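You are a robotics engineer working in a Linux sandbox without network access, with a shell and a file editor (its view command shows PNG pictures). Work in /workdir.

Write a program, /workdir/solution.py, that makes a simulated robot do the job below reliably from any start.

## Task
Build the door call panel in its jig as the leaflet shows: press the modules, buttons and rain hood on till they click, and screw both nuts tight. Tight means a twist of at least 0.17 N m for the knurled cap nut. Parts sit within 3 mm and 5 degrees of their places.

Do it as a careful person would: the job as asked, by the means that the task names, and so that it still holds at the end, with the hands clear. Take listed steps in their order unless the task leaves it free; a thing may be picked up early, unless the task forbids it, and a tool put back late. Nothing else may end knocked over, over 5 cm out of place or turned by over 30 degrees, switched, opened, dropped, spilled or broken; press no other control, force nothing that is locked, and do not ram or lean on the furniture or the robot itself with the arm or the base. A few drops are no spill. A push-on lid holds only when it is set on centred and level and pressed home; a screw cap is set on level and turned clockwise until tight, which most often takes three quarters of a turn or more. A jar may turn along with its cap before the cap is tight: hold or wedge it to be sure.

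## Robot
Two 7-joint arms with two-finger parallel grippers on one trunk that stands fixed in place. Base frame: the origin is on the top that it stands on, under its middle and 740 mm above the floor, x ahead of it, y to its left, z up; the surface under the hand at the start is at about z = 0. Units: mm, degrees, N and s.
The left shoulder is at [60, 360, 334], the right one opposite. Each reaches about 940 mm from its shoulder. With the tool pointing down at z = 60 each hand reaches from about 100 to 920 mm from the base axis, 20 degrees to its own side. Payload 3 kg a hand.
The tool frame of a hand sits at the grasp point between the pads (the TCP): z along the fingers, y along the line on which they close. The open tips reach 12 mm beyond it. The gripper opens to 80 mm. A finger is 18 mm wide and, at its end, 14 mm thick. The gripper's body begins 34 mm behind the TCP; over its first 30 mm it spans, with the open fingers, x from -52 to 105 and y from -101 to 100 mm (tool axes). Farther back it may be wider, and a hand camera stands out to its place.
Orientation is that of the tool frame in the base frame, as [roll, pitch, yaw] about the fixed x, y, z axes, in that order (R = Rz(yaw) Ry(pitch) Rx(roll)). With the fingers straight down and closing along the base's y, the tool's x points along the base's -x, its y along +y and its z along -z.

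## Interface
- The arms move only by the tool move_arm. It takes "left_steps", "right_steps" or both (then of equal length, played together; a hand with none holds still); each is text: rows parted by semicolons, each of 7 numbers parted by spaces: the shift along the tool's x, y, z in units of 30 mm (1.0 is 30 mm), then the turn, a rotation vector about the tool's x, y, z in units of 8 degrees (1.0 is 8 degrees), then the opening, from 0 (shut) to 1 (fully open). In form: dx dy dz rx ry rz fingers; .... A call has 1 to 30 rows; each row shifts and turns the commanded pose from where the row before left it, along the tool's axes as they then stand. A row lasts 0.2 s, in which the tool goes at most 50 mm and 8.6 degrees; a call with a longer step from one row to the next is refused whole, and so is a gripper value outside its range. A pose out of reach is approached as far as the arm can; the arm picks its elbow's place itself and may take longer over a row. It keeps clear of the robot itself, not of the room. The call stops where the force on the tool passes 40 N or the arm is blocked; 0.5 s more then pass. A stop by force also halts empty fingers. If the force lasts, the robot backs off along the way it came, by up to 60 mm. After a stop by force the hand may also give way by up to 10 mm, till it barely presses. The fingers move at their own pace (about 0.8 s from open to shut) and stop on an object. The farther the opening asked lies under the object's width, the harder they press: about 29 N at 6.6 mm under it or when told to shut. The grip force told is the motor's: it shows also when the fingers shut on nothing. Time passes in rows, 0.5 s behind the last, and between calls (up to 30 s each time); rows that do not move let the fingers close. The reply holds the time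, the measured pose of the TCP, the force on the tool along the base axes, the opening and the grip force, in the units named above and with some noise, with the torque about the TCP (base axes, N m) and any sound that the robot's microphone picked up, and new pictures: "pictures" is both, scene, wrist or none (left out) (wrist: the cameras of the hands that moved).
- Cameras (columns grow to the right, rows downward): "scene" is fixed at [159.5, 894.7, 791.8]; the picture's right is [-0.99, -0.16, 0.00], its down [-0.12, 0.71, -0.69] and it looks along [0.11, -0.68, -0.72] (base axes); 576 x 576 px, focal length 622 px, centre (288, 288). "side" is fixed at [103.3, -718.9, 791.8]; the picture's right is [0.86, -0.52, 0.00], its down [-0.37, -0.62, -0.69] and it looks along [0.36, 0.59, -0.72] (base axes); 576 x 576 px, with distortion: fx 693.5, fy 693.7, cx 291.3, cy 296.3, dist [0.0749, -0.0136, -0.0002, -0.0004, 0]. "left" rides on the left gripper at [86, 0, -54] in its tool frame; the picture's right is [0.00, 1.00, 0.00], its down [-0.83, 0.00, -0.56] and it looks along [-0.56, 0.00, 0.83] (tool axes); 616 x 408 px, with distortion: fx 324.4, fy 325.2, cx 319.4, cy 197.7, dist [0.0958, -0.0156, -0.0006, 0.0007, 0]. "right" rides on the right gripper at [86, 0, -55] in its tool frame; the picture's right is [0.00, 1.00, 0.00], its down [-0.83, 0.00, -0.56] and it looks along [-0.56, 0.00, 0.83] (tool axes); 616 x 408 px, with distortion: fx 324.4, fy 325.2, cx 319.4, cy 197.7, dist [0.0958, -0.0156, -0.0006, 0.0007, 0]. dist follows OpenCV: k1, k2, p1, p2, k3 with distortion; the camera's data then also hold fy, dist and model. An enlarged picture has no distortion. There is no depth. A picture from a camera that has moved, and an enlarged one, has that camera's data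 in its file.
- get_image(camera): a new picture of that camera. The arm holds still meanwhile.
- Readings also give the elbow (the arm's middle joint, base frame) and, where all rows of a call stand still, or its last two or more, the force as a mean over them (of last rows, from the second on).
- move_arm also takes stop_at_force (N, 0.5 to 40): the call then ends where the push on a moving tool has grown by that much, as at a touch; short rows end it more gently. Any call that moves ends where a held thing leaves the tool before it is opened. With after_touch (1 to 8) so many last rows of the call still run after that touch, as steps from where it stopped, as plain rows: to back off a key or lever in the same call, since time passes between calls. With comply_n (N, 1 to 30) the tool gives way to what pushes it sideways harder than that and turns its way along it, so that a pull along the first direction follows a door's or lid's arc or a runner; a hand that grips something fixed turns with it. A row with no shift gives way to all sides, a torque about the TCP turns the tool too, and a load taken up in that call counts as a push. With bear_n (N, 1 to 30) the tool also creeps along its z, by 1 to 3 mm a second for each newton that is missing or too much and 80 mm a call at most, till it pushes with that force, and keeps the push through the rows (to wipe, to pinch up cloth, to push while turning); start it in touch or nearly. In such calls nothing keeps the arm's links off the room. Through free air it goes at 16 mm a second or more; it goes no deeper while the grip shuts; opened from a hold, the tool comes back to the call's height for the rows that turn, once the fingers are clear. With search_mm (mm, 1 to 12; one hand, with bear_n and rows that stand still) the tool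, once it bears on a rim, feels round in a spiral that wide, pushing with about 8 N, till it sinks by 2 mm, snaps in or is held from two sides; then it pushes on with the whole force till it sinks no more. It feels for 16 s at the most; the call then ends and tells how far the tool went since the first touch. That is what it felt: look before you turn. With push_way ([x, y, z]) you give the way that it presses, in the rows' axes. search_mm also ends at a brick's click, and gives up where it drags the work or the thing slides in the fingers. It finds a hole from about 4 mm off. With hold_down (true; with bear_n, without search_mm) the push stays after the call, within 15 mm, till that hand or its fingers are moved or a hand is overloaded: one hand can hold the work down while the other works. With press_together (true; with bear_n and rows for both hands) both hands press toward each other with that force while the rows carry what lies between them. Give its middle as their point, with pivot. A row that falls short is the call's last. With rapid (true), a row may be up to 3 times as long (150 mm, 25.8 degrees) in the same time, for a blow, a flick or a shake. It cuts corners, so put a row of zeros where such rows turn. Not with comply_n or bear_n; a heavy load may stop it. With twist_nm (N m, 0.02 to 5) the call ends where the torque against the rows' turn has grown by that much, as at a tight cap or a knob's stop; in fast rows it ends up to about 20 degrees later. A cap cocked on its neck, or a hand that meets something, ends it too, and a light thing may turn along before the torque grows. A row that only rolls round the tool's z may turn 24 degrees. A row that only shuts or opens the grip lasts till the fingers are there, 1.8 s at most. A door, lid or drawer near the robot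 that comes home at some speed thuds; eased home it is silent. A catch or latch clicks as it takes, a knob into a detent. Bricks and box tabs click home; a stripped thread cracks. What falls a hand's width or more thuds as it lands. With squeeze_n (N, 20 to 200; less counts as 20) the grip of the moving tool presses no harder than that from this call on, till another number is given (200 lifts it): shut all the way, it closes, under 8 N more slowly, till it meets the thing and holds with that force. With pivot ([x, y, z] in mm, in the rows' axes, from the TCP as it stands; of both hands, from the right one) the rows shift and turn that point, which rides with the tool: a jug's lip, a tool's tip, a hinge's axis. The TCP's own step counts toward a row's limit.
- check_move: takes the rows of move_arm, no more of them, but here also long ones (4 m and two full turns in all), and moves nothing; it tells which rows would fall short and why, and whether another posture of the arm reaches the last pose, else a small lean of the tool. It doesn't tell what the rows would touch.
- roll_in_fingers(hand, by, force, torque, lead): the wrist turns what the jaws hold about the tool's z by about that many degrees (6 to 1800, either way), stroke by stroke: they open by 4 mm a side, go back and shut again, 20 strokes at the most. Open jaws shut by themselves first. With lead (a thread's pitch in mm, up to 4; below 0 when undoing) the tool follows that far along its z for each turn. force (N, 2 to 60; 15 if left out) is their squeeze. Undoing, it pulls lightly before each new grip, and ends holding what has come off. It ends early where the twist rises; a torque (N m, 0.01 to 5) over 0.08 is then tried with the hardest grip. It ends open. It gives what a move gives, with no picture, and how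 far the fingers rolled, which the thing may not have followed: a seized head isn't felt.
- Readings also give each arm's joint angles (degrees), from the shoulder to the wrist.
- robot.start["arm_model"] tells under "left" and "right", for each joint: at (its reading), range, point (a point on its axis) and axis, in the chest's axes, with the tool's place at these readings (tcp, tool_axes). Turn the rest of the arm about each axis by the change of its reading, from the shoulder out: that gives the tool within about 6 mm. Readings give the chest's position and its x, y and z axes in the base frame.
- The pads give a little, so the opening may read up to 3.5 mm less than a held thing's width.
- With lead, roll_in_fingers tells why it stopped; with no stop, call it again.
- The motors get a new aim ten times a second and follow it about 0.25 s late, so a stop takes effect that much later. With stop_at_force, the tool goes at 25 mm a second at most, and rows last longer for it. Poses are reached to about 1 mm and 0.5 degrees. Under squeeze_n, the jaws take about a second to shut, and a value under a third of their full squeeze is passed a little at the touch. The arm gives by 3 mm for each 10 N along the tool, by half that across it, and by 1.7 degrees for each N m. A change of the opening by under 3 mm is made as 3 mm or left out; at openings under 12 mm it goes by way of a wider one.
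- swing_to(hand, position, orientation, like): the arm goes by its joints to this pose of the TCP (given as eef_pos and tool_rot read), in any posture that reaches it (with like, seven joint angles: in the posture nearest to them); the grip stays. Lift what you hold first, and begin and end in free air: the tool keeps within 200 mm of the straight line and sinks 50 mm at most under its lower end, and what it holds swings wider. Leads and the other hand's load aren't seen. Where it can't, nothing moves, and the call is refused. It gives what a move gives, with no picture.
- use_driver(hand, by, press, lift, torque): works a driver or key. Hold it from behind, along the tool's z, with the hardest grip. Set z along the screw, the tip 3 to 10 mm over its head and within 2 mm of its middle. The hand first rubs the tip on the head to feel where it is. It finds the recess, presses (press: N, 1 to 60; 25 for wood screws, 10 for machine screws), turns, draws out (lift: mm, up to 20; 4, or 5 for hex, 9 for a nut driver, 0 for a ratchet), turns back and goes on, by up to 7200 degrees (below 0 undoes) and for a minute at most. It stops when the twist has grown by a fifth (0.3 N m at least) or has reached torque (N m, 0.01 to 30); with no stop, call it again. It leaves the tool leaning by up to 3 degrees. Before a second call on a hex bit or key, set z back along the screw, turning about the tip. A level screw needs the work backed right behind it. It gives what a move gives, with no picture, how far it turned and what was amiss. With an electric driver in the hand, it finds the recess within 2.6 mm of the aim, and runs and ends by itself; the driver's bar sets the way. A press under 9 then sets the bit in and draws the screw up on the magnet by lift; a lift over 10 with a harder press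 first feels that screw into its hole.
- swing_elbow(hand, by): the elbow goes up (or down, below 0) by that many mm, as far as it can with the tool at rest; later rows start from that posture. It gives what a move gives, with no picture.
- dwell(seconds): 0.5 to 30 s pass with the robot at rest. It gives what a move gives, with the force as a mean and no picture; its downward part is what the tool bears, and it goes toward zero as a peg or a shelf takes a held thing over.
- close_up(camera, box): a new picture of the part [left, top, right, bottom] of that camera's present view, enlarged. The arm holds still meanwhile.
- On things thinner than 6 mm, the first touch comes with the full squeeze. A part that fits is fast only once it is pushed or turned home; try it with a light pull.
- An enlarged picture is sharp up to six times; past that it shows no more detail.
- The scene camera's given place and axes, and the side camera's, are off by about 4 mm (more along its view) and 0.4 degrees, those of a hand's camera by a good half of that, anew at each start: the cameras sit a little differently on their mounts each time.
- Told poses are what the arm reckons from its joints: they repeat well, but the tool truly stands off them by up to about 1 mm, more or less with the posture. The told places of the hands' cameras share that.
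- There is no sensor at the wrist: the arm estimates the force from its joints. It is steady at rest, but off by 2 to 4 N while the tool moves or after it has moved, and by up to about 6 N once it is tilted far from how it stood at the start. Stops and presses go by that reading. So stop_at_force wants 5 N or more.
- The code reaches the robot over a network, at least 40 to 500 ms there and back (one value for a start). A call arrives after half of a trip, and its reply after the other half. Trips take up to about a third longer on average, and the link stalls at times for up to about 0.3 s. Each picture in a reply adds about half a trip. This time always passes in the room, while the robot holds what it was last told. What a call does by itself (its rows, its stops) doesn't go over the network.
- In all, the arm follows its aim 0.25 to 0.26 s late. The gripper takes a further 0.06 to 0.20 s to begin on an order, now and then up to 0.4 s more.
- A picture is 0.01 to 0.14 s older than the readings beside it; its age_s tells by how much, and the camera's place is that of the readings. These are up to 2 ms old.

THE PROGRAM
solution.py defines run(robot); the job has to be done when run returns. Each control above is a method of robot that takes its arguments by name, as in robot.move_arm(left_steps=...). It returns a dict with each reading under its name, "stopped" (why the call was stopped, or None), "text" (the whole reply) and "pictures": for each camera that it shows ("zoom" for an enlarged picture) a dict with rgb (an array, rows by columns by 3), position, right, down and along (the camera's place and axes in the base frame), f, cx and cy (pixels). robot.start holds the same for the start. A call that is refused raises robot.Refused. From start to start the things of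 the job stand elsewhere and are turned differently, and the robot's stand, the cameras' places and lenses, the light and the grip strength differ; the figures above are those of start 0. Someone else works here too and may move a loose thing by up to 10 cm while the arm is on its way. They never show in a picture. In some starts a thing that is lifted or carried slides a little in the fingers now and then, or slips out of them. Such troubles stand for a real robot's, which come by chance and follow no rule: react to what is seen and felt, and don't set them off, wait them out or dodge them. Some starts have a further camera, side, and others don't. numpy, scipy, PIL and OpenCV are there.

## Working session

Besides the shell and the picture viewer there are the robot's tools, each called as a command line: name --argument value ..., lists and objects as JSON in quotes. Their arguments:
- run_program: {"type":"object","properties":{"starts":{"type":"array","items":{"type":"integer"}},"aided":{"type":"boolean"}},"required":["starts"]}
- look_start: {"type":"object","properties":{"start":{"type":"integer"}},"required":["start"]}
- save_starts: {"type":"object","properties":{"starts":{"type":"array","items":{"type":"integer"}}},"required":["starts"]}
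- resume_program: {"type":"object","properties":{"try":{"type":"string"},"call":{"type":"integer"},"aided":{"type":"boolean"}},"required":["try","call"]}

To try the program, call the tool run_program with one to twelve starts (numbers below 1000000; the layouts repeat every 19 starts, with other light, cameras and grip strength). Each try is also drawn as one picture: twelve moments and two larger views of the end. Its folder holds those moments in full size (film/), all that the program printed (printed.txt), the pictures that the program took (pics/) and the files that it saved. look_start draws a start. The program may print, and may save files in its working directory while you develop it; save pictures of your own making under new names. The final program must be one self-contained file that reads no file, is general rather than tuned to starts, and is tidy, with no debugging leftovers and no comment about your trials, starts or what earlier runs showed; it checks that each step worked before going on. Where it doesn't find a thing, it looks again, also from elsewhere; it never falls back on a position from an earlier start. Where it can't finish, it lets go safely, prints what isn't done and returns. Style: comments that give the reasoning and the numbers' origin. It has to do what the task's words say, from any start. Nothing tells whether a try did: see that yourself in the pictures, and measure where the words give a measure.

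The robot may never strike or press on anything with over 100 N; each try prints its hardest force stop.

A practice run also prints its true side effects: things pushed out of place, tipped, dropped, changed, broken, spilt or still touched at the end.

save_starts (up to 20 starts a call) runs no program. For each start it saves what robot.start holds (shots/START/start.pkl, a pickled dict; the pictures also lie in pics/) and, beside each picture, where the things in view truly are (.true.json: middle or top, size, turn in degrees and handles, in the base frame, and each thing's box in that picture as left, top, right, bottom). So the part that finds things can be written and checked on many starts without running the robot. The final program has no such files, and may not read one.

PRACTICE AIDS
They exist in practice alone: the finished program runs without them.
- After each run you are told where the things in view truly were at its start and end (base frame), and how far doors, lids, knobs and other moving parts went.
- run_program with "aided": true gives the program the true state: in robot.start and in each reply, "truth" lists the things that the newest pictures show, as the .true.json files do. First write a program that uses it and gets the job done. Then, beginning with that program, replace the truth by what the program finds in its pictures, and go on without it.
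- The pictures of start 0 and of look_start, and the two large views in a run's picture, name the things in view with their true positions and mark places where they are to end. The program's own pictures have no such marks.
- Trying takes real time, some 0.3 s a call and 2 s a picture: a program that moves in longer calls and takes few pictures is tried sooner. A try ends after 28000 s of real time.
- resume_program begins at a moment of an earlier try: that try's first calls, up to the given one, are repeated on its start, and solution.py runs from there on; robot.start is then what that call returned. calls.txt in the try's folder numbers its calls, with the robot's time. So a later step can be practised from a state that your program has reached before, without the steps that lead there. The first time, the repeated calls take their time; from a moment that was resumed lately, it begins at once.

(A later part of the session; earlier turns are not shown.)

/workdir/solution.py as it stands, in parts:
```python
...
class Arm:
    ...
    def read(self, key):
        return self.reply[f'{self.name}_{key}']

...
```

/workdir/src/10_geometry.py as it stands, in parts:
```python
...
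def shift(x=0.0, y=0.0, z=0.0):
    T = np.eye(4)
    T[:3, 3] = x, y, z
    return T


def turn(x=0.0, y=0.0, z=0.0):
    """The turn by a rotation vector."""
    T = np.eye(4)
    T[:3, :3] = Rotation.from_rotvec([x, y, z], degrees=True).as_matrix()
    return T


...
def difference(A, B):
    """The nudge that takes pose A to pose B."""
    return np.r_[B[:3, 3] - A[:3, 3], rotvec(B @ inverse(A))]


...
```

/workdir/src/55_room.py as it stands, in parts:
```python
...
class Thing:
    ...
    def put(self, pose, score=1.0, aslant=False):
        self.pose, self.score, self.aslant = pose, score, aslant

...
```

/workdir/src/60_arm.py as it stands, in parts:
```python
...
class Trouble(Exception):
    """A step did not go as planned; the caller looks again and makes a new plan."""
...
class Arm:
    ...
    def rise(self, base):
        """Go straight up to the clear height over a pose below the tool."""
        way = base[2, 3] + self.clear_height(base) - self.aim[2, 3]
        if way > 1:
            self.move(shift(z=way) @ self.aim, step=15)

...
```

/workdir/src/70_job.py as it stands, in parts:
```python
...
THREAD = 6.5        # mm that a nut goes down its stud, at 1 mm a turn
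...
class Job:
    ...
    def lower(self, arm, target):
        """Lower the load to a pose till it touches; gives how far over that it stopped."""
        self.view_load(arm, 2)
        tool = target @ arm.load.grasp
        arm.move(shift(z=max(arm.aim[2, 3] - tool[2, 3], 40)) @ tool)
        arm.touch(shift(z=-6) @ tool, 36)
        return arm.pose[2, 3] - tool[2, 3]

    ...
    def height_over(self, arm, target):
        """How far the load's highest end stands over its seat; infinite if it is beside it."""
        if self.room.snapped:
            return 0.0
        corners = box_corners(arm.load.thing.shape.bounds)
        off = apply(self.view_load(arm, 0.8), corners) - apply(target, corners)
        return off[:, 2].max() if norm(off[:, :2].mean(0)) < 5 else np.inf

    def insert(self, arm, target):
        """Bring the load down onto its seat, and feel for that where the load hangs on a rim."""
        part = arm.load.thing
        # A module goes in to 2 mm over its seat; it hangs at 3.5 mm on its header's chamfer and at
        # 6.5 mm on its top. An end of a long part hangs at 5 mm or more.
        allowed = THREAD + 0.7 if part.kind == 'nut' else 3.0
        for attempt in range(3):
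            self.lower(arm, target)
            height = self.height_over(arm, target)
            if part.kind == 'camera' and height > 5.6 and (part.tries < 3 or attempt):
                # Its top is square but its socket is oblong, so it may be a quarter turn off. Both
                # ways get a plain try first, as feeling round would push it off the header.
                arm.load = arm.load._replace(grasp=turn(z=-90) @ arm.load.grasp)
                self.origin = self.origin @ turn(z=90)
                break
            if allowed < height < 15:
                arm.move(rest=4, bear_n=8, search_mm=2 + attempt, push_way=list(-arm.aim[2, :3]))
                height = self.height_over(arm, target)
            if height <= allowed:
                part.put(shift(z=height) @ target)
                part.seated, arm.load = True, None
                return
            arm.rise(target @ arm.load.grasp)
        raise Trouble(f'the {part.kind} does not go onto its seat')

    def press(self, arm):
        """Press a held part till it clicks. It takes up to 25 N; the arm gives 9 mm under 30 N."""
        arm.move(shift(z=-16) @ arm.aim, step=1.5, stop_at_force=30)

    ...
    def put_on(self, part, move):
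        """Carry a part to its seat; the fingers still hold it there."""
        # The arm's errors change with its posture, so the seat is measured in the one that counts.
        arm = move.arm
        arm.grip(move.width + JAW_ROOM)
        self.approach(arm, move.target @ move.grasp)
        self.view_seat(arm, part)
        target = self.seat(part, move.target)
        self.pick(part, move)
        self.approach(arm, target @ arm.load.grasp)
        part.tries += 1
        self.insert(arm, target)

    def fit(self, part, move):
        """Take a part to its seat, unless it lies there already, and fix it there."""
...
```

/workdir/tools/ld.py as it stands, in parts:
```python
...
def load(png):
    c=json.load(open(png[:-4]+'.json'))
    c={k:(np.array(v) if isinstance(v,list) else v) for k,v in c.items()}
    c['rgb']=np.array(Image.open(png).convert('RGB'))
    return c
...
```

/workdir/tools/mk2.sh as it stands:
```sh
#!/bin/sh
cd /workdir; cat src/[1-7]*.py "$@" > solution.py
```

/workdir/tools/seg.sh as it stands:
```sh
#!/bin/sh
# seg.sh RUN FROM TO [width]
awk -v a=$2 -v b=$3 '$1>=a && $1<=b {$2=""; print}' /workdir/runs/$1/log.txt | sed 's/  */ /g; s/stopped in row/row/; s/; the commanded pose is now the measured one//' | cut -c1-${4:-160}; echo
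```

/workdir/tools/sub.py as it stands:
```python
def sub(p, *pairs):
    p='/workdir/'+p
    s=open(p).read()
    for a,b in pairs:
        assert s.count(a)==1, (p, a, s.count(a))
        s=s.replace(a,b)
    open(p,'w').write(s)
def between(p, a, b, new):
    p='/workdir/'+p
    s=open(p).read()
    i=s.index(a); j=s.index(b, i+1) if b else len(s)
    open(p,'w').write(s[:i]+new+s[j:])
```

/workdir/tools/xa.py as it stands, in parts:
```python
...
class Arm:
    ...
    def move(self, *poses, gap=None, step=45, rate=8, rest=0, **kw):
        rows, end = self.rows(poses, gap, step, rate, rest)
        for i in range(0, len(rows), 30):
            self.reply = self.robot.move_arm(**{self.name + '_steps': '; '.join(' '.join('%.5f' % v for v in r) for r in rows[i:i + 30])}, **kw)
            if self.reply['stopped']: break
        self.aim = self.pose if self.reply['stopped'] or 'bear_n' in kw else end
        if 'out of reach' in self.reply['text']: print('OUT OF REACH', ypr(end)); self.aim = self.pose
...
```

```bash
cd /workdir && cat > /tmp/e.py <<'EOF'
from sub import *
between('src/70_job.py', '    def insert(self, arm, target):', '    def press(self, arm):', '''    def feel(self, arm, width):
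        """Feel round for the seat under the load; tells whether it sank in or is held there."""
        return bool(arm.move(rest=4, bear_n=8, search_mm=width, push_way=list(-arm.aim[2, :3])))

    def insert(self, arm, target):
        """Bring the load onto its seat, by feel where it hangs on a rim; gives its pose there."""
        part = arm.load.thing
        for attempt in range(3):
            self.lower(arm, target)
            # A module goes in to 2 mm over its seat; it hangs at 3.5 mm on its header's chamfer and
            # at 6.5 mm on its top. An end of a long part hangs at 5 mm or more.
            height = self.height_over(arm, target)
            if part.kind == 'camera' and height > 5.6 and (part.tries < 3 or attempt):
                # Its top is square but its socket is oblong, so it may be a quarter turn off. Both
                # ways get a plain try first, as feeling round would push it off the header.
                arm.load = arm.load._replace(grasp=turn(z=-90) @ arm.load.grasp)
                self.origin = self.origin @ turn(z=90)
                break
            if 3 < height < 15:
                self.feel(arm, 2 + attempt)
                height = self.height_over(arm, target)
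            if height <= 3:
                return shift(z=height) @ target
            arm.rise(target @ arm.load.grasp)
        raise Trouble(f'the {part.kind} does not go onto its seat')

    def set_on_stud(self, arm, target):
        """As insert, for a nut. The stud's tip enters it by 1 mm only, which is felt, not seen."""
        for width in (3, 4, 5):
            self.lower(arm, target)
            start = arm.aim
            if self.feel(arm, width):
                stud = shift(*difference(start, arm.aim)[:2]) @ target
                if self.height_over(arm, stud) < THREAD + 1.5:
                    return shift(z=THREAD) @ stud
            arm.rise(target @ arm.load.grasp)
        raise Trouble('the nut does not go onto its stud')

''')
sub('src/70_job.py', ('''        part.tries += 1
        self.insert(arm, target)
''', '''        part.tries += 1
        part.put((self.set_on_stud if part.kind == 'nut' else self.insert)(arm, target))
        part.seated, arm.load = True, None
'''))
EOF
cat tools/sub.py; cd tools && python3 - < /tmp/e.py; cd .. && sed -n '/def height_over/,/def press_hood/p' src/70_job.py; tools/seg.sh 049_start4070 520 640 260 | grep -v "fit view"
```

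```text
def sub(p, *pairs):
    p='/workdir/'+p
    s=open(p).read()
    for a,b in pairs:
        assert s.count(a)==1, (p, a, s.count(a))
        s=s.replace(a,b)
    open(p,'w').write(s)
def between(p, a, b, new):
    p='/workdir/'+p
    s=open(p).read()
    i=s.index(a); j=s.index(b, i+1) if b else len(s)
    open(p,'w').write(s[:i]+new+s[j:])
    def height_over(self, arm, target):
        """How far the load's highest end stands over its seat; infinite if it is beside it."""
        if self.room.snapped:
            return 0.0
        corners = box_corners(arm.load.thing.shape.bounds)
        off = apply(self.view_load(arm, 0.8), corners) - apply(target, corners)
        return off[:, 2].max() if norm(off[:, :2].mean(0)) < 5 else np.inf

    def feel(self, arm, width):
        """Feel round for the seat under the load; tells whether it sank in or is held there."""
        return bool(arm.move(rest=4, bear_n=8, search_mm=width, push_way=list(-arm.aim[2, :3])))

    def insert(self, arm, target):
        """Bring the load onto its seat, by feel where it hangs on a rim; gives its pose there."""
        part = arm.load.thing
        for attempt in range(3):
            self.lower(arm, target)
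            # A module goes in to 2 mm over its seat; it hangs at 3.5 mm on its header's chamfer and
            # at 6.5 mm on its top. An end of a long part hangs at 5 mm or more.
            height = self.height_over(arm, target)
            if part.kind == 'camera' and height > 5.6 and (part.tries < 3 or attempt):
                # Its top is square but its socket is oblong, so it may be a quarter turn off. Both
                # ways get a plain try first, as feeling round would push it off the header.
                arm.load = arm.load._replace(grasp=turn(z=-90) @ arm.load.grasp)
                self.origin = self.origin @ turn(z=90)
                break
            if 3 < height < 15:
                self.feel(arm, 2 + attempt)
                height = self.height_over(arm, target)
            if height <= 3:
                return shift(z=height) @ target
            arm.rise(target @ arm.load.grasp)
        raise Trouble(f'the {part.kind} does not go onto its seat')

    def set_on_stud(self, arm, target):
        """As insert, for a nut. The stud's tip enters it by 1 mm only, which is felt, not seen."""
        for width in (3, 4, 5):
            self.lower(arm, target)
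            start = arm.aim
            if self.feel(arm, width):
                stud = shift(*difference(start, arm.aim)[:2]) @ target
                if self.height_over(arm, stud) < THREAD + 1.5:
                    return shift(z=THREAD) @ stud
            arm.rise(target @ arm.load.grasp)
        raise Trouble('the nut does not go onto its stud')

    def press(self, arm):
        """Press a held part till it clicks. It takes up to 25 N; the arm gives 9 mm under 30 N."""
        arm.move(shift(z=-16) @ arm.aim, step=1.5, stop_at_force=30)

    def press_hood(self, arm, hood):
520 HIGH green mean [0.06 0.62 4.25] max 4.3
521 insert r z 45.7 F [-0.7, 1.4, 3.6] M [0.02, -0.03, -0.14] o 29.1 40.0 STOP the right tool went since the first touch: [1.3, -1.8, -2.9] row 4 (right hand): it sank and bears again, or is held from two sides
523 down green mean [1.40 -1.06 1.70] max 1.9
524 press r z 44.3 F [-0.5, 2.5, 0.9] M [-0.01, -0.1, -0.1] o 29.1 40.6 STOP heard: snap
526 PLAN blue cpu 70 right cost 10.7 w 30 lean 45/-30 G -14.7 0.0 23.4 180.0 45.0 180.0 -> 510.0 20.0 0.0 0.0 0.0 150.0
529 REFUSED swing_to it found no way there; nothing moved [ 85. 27. 0. 122. -14. 75. -10.] from [ 74. 26. 5. 119. -10. 57. -13.] other [-153. 12. -5. 108. 2. 60. -46.]
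530 random_route right 8 [ 74. 26. 5. 119. -10. 57. -13.] [ 85. 27. 0. 122. -14. 75. -10.] [ 3. 13.]
534 REFUSED swing_to it found no way there; nothing moved [ 85. 27. 0. 122. -14. 75. -10.] from [ 65. 21. 3. 98. -17. 55. -32.] other [-153. 12. -5. 108. 2. 60. -46.]
535 random_route right 12 [ 65. 21. 3. 98. -17. 55. -32.] [ 85. 27. 0. 122. -14. 75. -10.] [ 3. 13.]
542 REFUSED swing_to it found no way there; nothing moved [ 85. 27. 0. 122. -14. 75. -10.] from [ 70. 22. -1. 103. -7. 78. 24.] other [-153. 12. -5. 108. 2. 60. -46.]
543 TROUBLE the right arm has no clear way
543 PLAN blue cpu 82 right cost 11.7 w 30 lean 45/-30 G -14.7 0.0 23.4 180.0 45.0 180.0 -> 510.0 20.0 0.0 0.0 0.0 150.0
544 REFUSED swing_to it found no way there; nothing moved [ 85. 27. 0. 122. -14. 75. -10.] from [ 70. 22. -1. 103. -7. 78. 24.] other [-153. 12. -5. 108. 2. 60. -46.]
545 random_route right 9 [ 70. 22. -1. 103. -7. 78. 24.] [ 85. 27. 0. 122. -14. 75. -10.] [ 3. 13.]
553 REFUSED swing_to it found no way there; nothing moved [ 85. 27. 0. 122. -14. 75. -10.] from [ 74. 14. -3. 126. -2. 73. -40.] other [-153. 12. -5. 108. 2. 60. -46.]
554 random_route right 7 [ 74. 14. -3. 126. -2. 73. -40.] [ 85. 27. 0. 122. -14. 75. -10.] [ 3. 13.]
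560 REFUSED swing_to it found no way there; nothing moved [ 85. 27. 0. 122. -14. 75. -10.] from [ 53. 5. -3. 79. 3. 60. -21.] other [-153. 12. -5. 108. 2. 60. -46.]
561 TROUBLE the right arm has no clear way
561 PLAN blue cpu 98 right cost 14.7 w 30 lean 45/-30 G -14.7 0.0 23.4 180.0 45.0 180.0 -> 510.0 20.0 0.0 0.0 0.0 150.0
563 REFUSED swing_to it found no way there; nothing moved [ 85. 27. 0. 122. -14. 75. -10.] from [ 68. 14. 0. 94. -6. 75. -16.] other [-153. 12. -6. 108. 2. 60. -46.]
564 random_route right 9 [ 68. 14. 0. 94. -6. 75. -16.] [ 85. 27. 0. 122. -14. 75. -10.] [ 3. 13.]
569 REFUSED swing_to it found no way there; nothing moved [ 85. 27. 0. 122. -14. 75. -10.] from [ 66. 14. 4. 119. 4. 75. 20.] other [-153. 12. -6. 108. 2. 60. -46.]
570 random_route right 15 [ 66. 14. 4. 119. 4. 75. 20.] [ 85. 27. 0. 122. -14. 75. -10.] [ 3. 13.]
574 REFUSED swing_to it found no way there; nothing moved [ 88. -1. 6. 122. -10. 71. -6.] from [ 85. -5. 6. 121. -6. 81. 14.] other [-153. 12. -6. 108. 2. 60. -46.]
577 REFUSED swing_to it found no way there; nothing moved [ 88. -1. 6. 122. -10. 71. -6.] from [134. -1. -40. 122. -10. 70. -6.] other [-153. 12. -6. 108. 2. 60. -46.]
584 REFUSED swing_to it found no way there; nothing moved [ 85. 27. 0. 122. -14. 75. -10.] from [ 80. 27. 1. 122. -14. 72. -25.] other [-153. 12. -6. 108. 2. 60. -46.]
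585 TROUBLE the right arm has no clear way
586 PLAN blue cpu 124 right cost 19.7 w 30 lean 45/-30 G -14.7 0.0 23.4 180.0 45.0 180.0 -> 270.0 -20.0 0.0 0.0 0.0 180.0
587 REFUSED swing_to it found no way there; nothing moved [ 85. 27. 0. 122. -14. 75. -10.] from [ 80. 20. 2. 122. -14. 78. -26.] other [-153. 12. -6. 108. 2. 60. -46.]
588 random_route right 12 [ 80. 20. 2. 122. -14. 78. -26.] [ 85. 27. 0. 122. -14. 75. -10.] [ 3. 13.]
597 REFUSED swing_to it found no way there; nothing moved [ 85. 27. 0. 122. -14. 75. -10.] from [ 65. 15. 3. 122. -24. 60. 28.] other [-153. 12. -6. 108. 2. 60. -46.]
598 random_route right 6 [ 65. 15. 3. 122. -24. 60. 28.] [ 85. 27. 0. 122. -14. 75. -10.] [ 3. 13.]
603 REFUSED swing_to it found no way there; nothing moved [ 85. 27. 0. 122. -14. 75. -10.] from [ 70. 17. -1. 123. -10. 59. -14.] other [-153. 12. -6. 108. 2. 60. -46.]
604 TROUBLE the right arm has no clear way
604 PLAN blue cpu 156 left cost 9.8 w 25 lean -15/-15 G -9.0 -2.4 12.5 -90.0 -0.0 -75.0 -> 259.2 -26.2 9.0 -30.0 90.0 0.0
624 fit reach blue sup 0.70 by [3.15 -0.70 0.33 0.00 -0.00 -0.15] 145.7 24.1 9.5 65.1 90.0 169.3
628 grip l z 19.1 F [-0.8, 1.6, -0.3] M [-0.22, -0.17, 0.25] o 24.9 40.3
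637 lower 0.30
639 PLAN blue cpu 159 right cost 5.4 w 30 lean 45/-30 G -9.0 0.0 17.7 180.0 45.0 180.0 -> 270.0 -20.0 0.0 0.0 0.0 -120.0
```

```bash
cd /workdir && python3 tools/res.py 049_start4076:798 && python3 -c "import ast;ast.parse(open('solution.py').read())" && awk 'length>100' src/*.py
```

```text
049_start4076 time 1375.2 resume at 797 ['797 1375.5 s close_up\n', '798 1383.0 s move_arm\n']
```

resume_program --try "049_start4076" --call 797 --aided true

```text
start 4076: the program ran to its end; ended at 2151 s after 424 calls; force stops 0; side effects: none; picture: runs/053_start4076/film.png
truly, at the start (base frame, mm): panel backplate middle [347.0, 82.0, 21.0], turned -91.0 degrees; long bus board middle [381.0, 500.0, 9.0], turned 167.0 degrees; panel fascia middle [439.0, 215.0, 10.0], turned -92.0 degrees; camera module middle [180.0, -19.0, 13.0], turned -163.0 degrees; speaker module middle [295.0, -219.0, 13.0], turned 133.0 degrees; red flat button middle [377.0, -146.0, 9.0], turned -147.0 degrees; yellow flat button middle [453.0, 0.0, 9.0], turned 53.0 degrees; green flat button middle [135.0, 114.0, 9.0], turned -15.0 degrees; blue flat button middle [195.0, 87.0, 9.0], turned -68.0 degrees; reader module middle [175.0, -158.0, 13.0], turned -56.0 degrees; knurled cap nut middle [301.0, -126.0, 7.0], turned 133.0 degrees; knurled cap nut middle [198.0, -92.0, 7.0], turned 163.0 degrees; rain hood middle [494.0, -193.0, 17.0], turned 51.0 degrees; leaflet middle [656.0, 160.0, 133.0], turned -84.0 degrees; sealed screw tub middle [696.0, -300.0, 32.0], turned -86.0 degrees; wire reel middle [686.0, -410.0, 24.0], turned -83.0 degrees
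truly, at the end (base frame, mm): panel backplate middle [256.0, 201.0, 31.0], turned -90.0 degrees; long bus board middle [256.0, 201.0, 29.0], turned -90.0 degrees; panel fascia middle [255.0, 201.0, 36.0], turned -90.0 degrees; camera module middle [256.0, 299.0, 35.0], turned 90.0 degrees; speaker module middle [256.0, 261.0, 35.0], turned 90.0 degrees; red flat button middle [256.0, 209.0, 35.0], turned -90.0 degrees; yellow flat button middle [256.0, 187.0, 35.0], turned 90.0 degrees; green flat button middle [256.0, 165.0, 35.0], turned -90.0 degrees; blue flat button middle [347.0, 12.0, 9.0], turned -78.0 degrees; reader module middle [255.0, 108.0, 35.0], turned 90.0 degrees; knurled cap nut middle [255.0, 72.0, 52.0], turned 118.0 degrees; knurled cap nut middle [257.0, 330.0, 52.0], turned 123.0 degrees; rain hood middle [256.0, 318.0, 54.0], turned -90.0 degrees
The panel is built.
```

```bash
cd /workdir; grep -v "fit view_seat" runs/053_start4076/log.txt | awk '{$2=""; print}' | sed 's/  */ /g; s/; the commanded pose is now the measured one//; s/stopped in row/row/' | cut -c1-200 | head -70
```

```text
798 PLAN nut cpu 7 right cost 5.5 w 23 lean -15/-15 G 0.0 3.2 17.8 180.0 15.0 90.0 -> seat
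812 fit reach nut sup 0.63 by [-0.16 -4.53 -0.10 0.01 -0.00 -0.22] 197.5 -93.3 -0.0 0.0 0.0 -28.9
816 grip r z 18.1 F [2.0, -0.2, 0.5] M [0.01, 0.07, 0.04] o 22.4 42.8
824 fit view_load nut sup 0.76 by [-0.86 0.00 1.34 -0.08 -0.98 0.02]
827 lower 4.91
828 feel r z 69.6 F [0.7, 5.2, 4.7] M [0.23, 0.02, -0.24] o 22.0 42.5 the right tool went since the first touch: [-1.0, -1.3, -0.4]
831 fit view_load nut sup 0.68 by [-0.85 -0.14 0.31 0.52 0.95 -0.14]
834 lower 5.70
835 feel r z 70.1 F [1.3, 0.8, 0.1] M [0.12, -0.05, -0.25] o 22.0 43.4 STOP the right tool went since the first touch: [-1.8, 0.6, -0.6] row 4 (right hand): it sank and bears again, or is held from tw
837 fit view_load nut sup 0.77 by [-0.15 -0.07 0.34 -0.10 -1.52 0.02]
837 HIGH nut mean [0.42 -2.71 4.77] max 5.0
838 stroke 104 z 70.1 aim 70.1 nut 52.6 F [1.2, 0.9, 0.2] o 22.0
845 stroke 136 z 69.9 aim 70.2 nut 52.4 F [2.7, -1.6, 0.1] o 22.4
852 stroke 136 z 69.6 aim 69.8 nut 52.0 F [3.4, 0.3, 0.6] o 22.8
859 stroke 136 z 69.8 aim 69.4 nut 51.6 F [3.6, -1.7, -0.4] o 22.8
866 stroke 136 z 69.0 aim 69.0 nut 51.2 F [4.3, -2.6, 0.0] o 22.0
873 stroke 136 z 68.7 aim 68.6 nut 50.8 F [3.6, -0.9, -0.7] o 22.0
880 stroke 136 z 69.1 aim 68.3 nut 50.5 F [3.4, -1.9, 0.7] o 22.4
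887 stroke 136 z 68.0 aim 67.9 nut 50.1 F [3.0, -2.6, 0.3] o 22.8
894 stroke 136 z 68.0 aim 67.5 nut 49.7 F [3.1, -2.0, 0.3] o 22.4
901 stroke 136 z 67.5 aim 67.1 nut 49.3 F [3.5, -3.4, 0.4] o 22.0
908 stroke 136 z 67.3 aim 66.8 nut 49.0 F [4.1, -1.2, 1.4] o 22.4
915 stroke 136 z 66.7 aim 66.4 nut 48.6 F [4.7, -0.9, -0.6] o 22.8
922 stroke 136 z 66.3 aim 66.0 nut 48.2 F [3.8, -2.2, 0.6] o 22.0
929 stroke 136 z 65.9 aim 65.6 nut 47.8 F [5.0, -1.3, 0.5] o 22.4
936 stroke 136 z 66.1 aim 65.2 nut 47.4 F [3.3, -3.3, 0.8] o 22.4
943 stroke 136 z 65.9 aim 64.9 nut 47.1 F [3.8, -2.9, 0.6] o 22.4
950 stroke 136 z 65.4 aim 64.5 nut 46.7 F [3.7, -1.4, 0.6] o 22.0
951 screw r z 64.8 F [2.6, -1.8, -0.3] M [0.03, 0.13, -0.33] o 22.0 42.9 STOP row 7 (right hand): the torque grew by the amount asked
957 stroke 136 z 64.8 aim 64.4 nut 46.6 F [4.2, -3.3, -0.3] o 22.0
958 screw r z 64.7 F [2.5, -1.7, 0.9] M [0.04, 0.18, -0.41] o 22.0 43.2 STOP row 3 (right hand): the torque grew by the amount asked
964 stroke 136 z 64.4 aim 64.4 nut 46.6 F [5.2, -1.2, 0.8] o 22.4
965 screw r z 64.1 F [3.1, -3.1, 0.4] M [0.05, 0.01, -0.43] o 22.0 43.0 STOP row 3 (right hand): the torque grew by the amount asked
969 fit check_seat nut sup 0.67 by [0.01 -0.20 -0.26 0.35 0.88 -0.64] 255.1 329.1 46.5 -0.6 0.7 -60.7
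969 fit check_seat nut sup 0.61 by [0.93 0.85 -4.17 1.65 -0.65 -0.25] 256.0 330.2 47.5 1.4 1.1 -60.3
969 CHECK nut miss 0.6 [0.20 0.02 -0.26 -0.89 0.34 -0.64] [255.0, 329.0, 52.0] 123.0 0
969 PLAN nut cpu 11 right cost 3.6 w 23 lean 15/15 G 1.6 2.7 17.8 -180.0 -15.0 -120.0 -> seat
982 fit reach nut sup 0.67 by [1.29 -1.51 -0.05 -0.00 0.00 -0.14] 300.4 -126.1 -0.1 -0.0 0.0 30.3
986 grip r z 18.2 F [1.9, -0.8, 1.7] M [0.05, -0.01, -0.08] o 22.4 43.1
987 rise r z 87.8 F [2.1, -0.6, 0.0] M [0.09, 0.07, -0.22] o 0.0 33.5 STOP row 5 (right hand): the held thing left the tool
987 TROUBLE the nut slipped out of the fingers
997 identify 49 0.60 nut 293.5 -144.8 13.0 180.0 -0.0 -100.2 | 0.30 hood
997 PLAN nut cpu 16 right cost 16.9 w 23 lean -30/45 G -2.5 0.0 -5.2 0.0 -30.0 180.0 -> 375.6 -76.8 11.5 150.0 90.0 0.0
1004 fit reach nut sup 0.70 by [0.91 -0.71 -0.02 0.01 -0.00 -0.08] 294.5 -145.6 13.0 180.0 0.0 -100.2
1008 grip r z 18.2 F [1.2, -0.2, 0.5] M [0.03, -0.09, -0.09] o 22.0 42.6
1013 travel r z 90.6 F [4.2, -0.5, -0.3] M [-0.09, 0.08, -0.23] o 0.0 32.0 STOP stopped (right hand): the held thing left the tool
1013 TROUBLE the nut slipped out of the fingers
1020 identify 49 0.34 hood 341.2 27.0 -0.0 0.0 0.0 -168.0 | 0.32 nut
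1022 identify 49 0.67 nut 258.4 -11.4 0.1 -0.0 0.0 -21.0 | 0.26 hood
1022 PLAN nut cpu 20 right cost 2.7 w 23 lean 0/0 G 0.0 -0.0 16.0 180.0 0.0 -60.0 -> seat
1034 fit reach nut sup 0.66 by [1.08 -1.95 -0.12 0.00 -0.00 -1.25] 259.5 -13.3 -0.0 -0.0 0.0 -22.2
1038 grip r z 16.1 F [1.6, 0.3, 0.7] M [0.02, -0.03, 0.11] o 22.8 42.9
1044 fit view_load nut sup 0.63 by [-1.09 0.11 1.04 0.09 -1.25 0.01]
1047 lower 6.42
1048 feel r z 67.1 F [-0.4, -1.5, 1.1] M [-0.01, -0.11, -0.09] o 22.0 43.3 STOP the right tool went since the first touch: [-0.7, 1.0, -1.6] row 4 (right hand): it sank and bears again, or is held fro
1050 fit view_load nut sup 0.58 by [-1.35 0.04 -1.31 0.09 0.26 0.01]
1050 HIGH nut mean [-0.10 0.74 5.89] max 6.0
1051 stroke 160 z 67.1 aim 67.1 nut 51.8 F [-0.7, -1.2, 0.7] o 22.0
1058 stroke 168 z 67.2 aim 67.4 nut 51.4 F [-0.9, -1.4, -0.3] o 22.8
1065 stroke 168 z 67.0 aim 66.9 nut 50.9 F [0.4, -1.2, 0.6] o 22.8
1072 stroke 168 z 66.5 aim 66.4 nut 50.4 F [0.8, -2.6, 1.0] o 22.0
1079 stroke 168 z 66.2 aim 66.0 nut 50.0 F [1.5, -1.2, 0.4] o 22.8
1086 stroke 168 z 66.1 aim 65.5 nut 49.5 F [0.9, -1.9, 0.0] o 22.8
1093 stroke 168 z 65.6 aim 65.0 nut 49.0 F [0.0, -1.6, 1.6] o 22.0
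1100 stroke 168 z 65.5 aim 64.6 nut 48.6 F [-0.2, -0.9, -0.7] o 22.8
1107 stroke 168 z 65.0 aim 64.1 nut 48.1 F [0.3, 0.3, 1.4] o 22.8
1114 stroke 168 z 64.1 aim 63.6 nut 47.6 F [0.7, -0.9, 1.5] o 22.0
1121 stroke 168 z 63.7 aim 63.2 nut 47.2 F [0.1, -1.2, 1.2] o 22.8
1128 stroke 168 z 63.2 aim 62.7 nut 46.7 F [0.3, -0.3, 1.0] o 22.8
1135 stroke 168 z 62.6 aim 62.2 nut 46.2 F [1.3, -1.7, 0.6] o 22.0
```

```bash
cd /workdir && tools/mk2.sh tools/dbg.py && df -h /workdir | tail -1 && ls runs | grep -E "start(4085|4086|4087|4091|4094|4095|4097|4098|4099|4100|4102|4103)$"
```

```text
/dev/vda        252G  2.6G   79G   4% /
```

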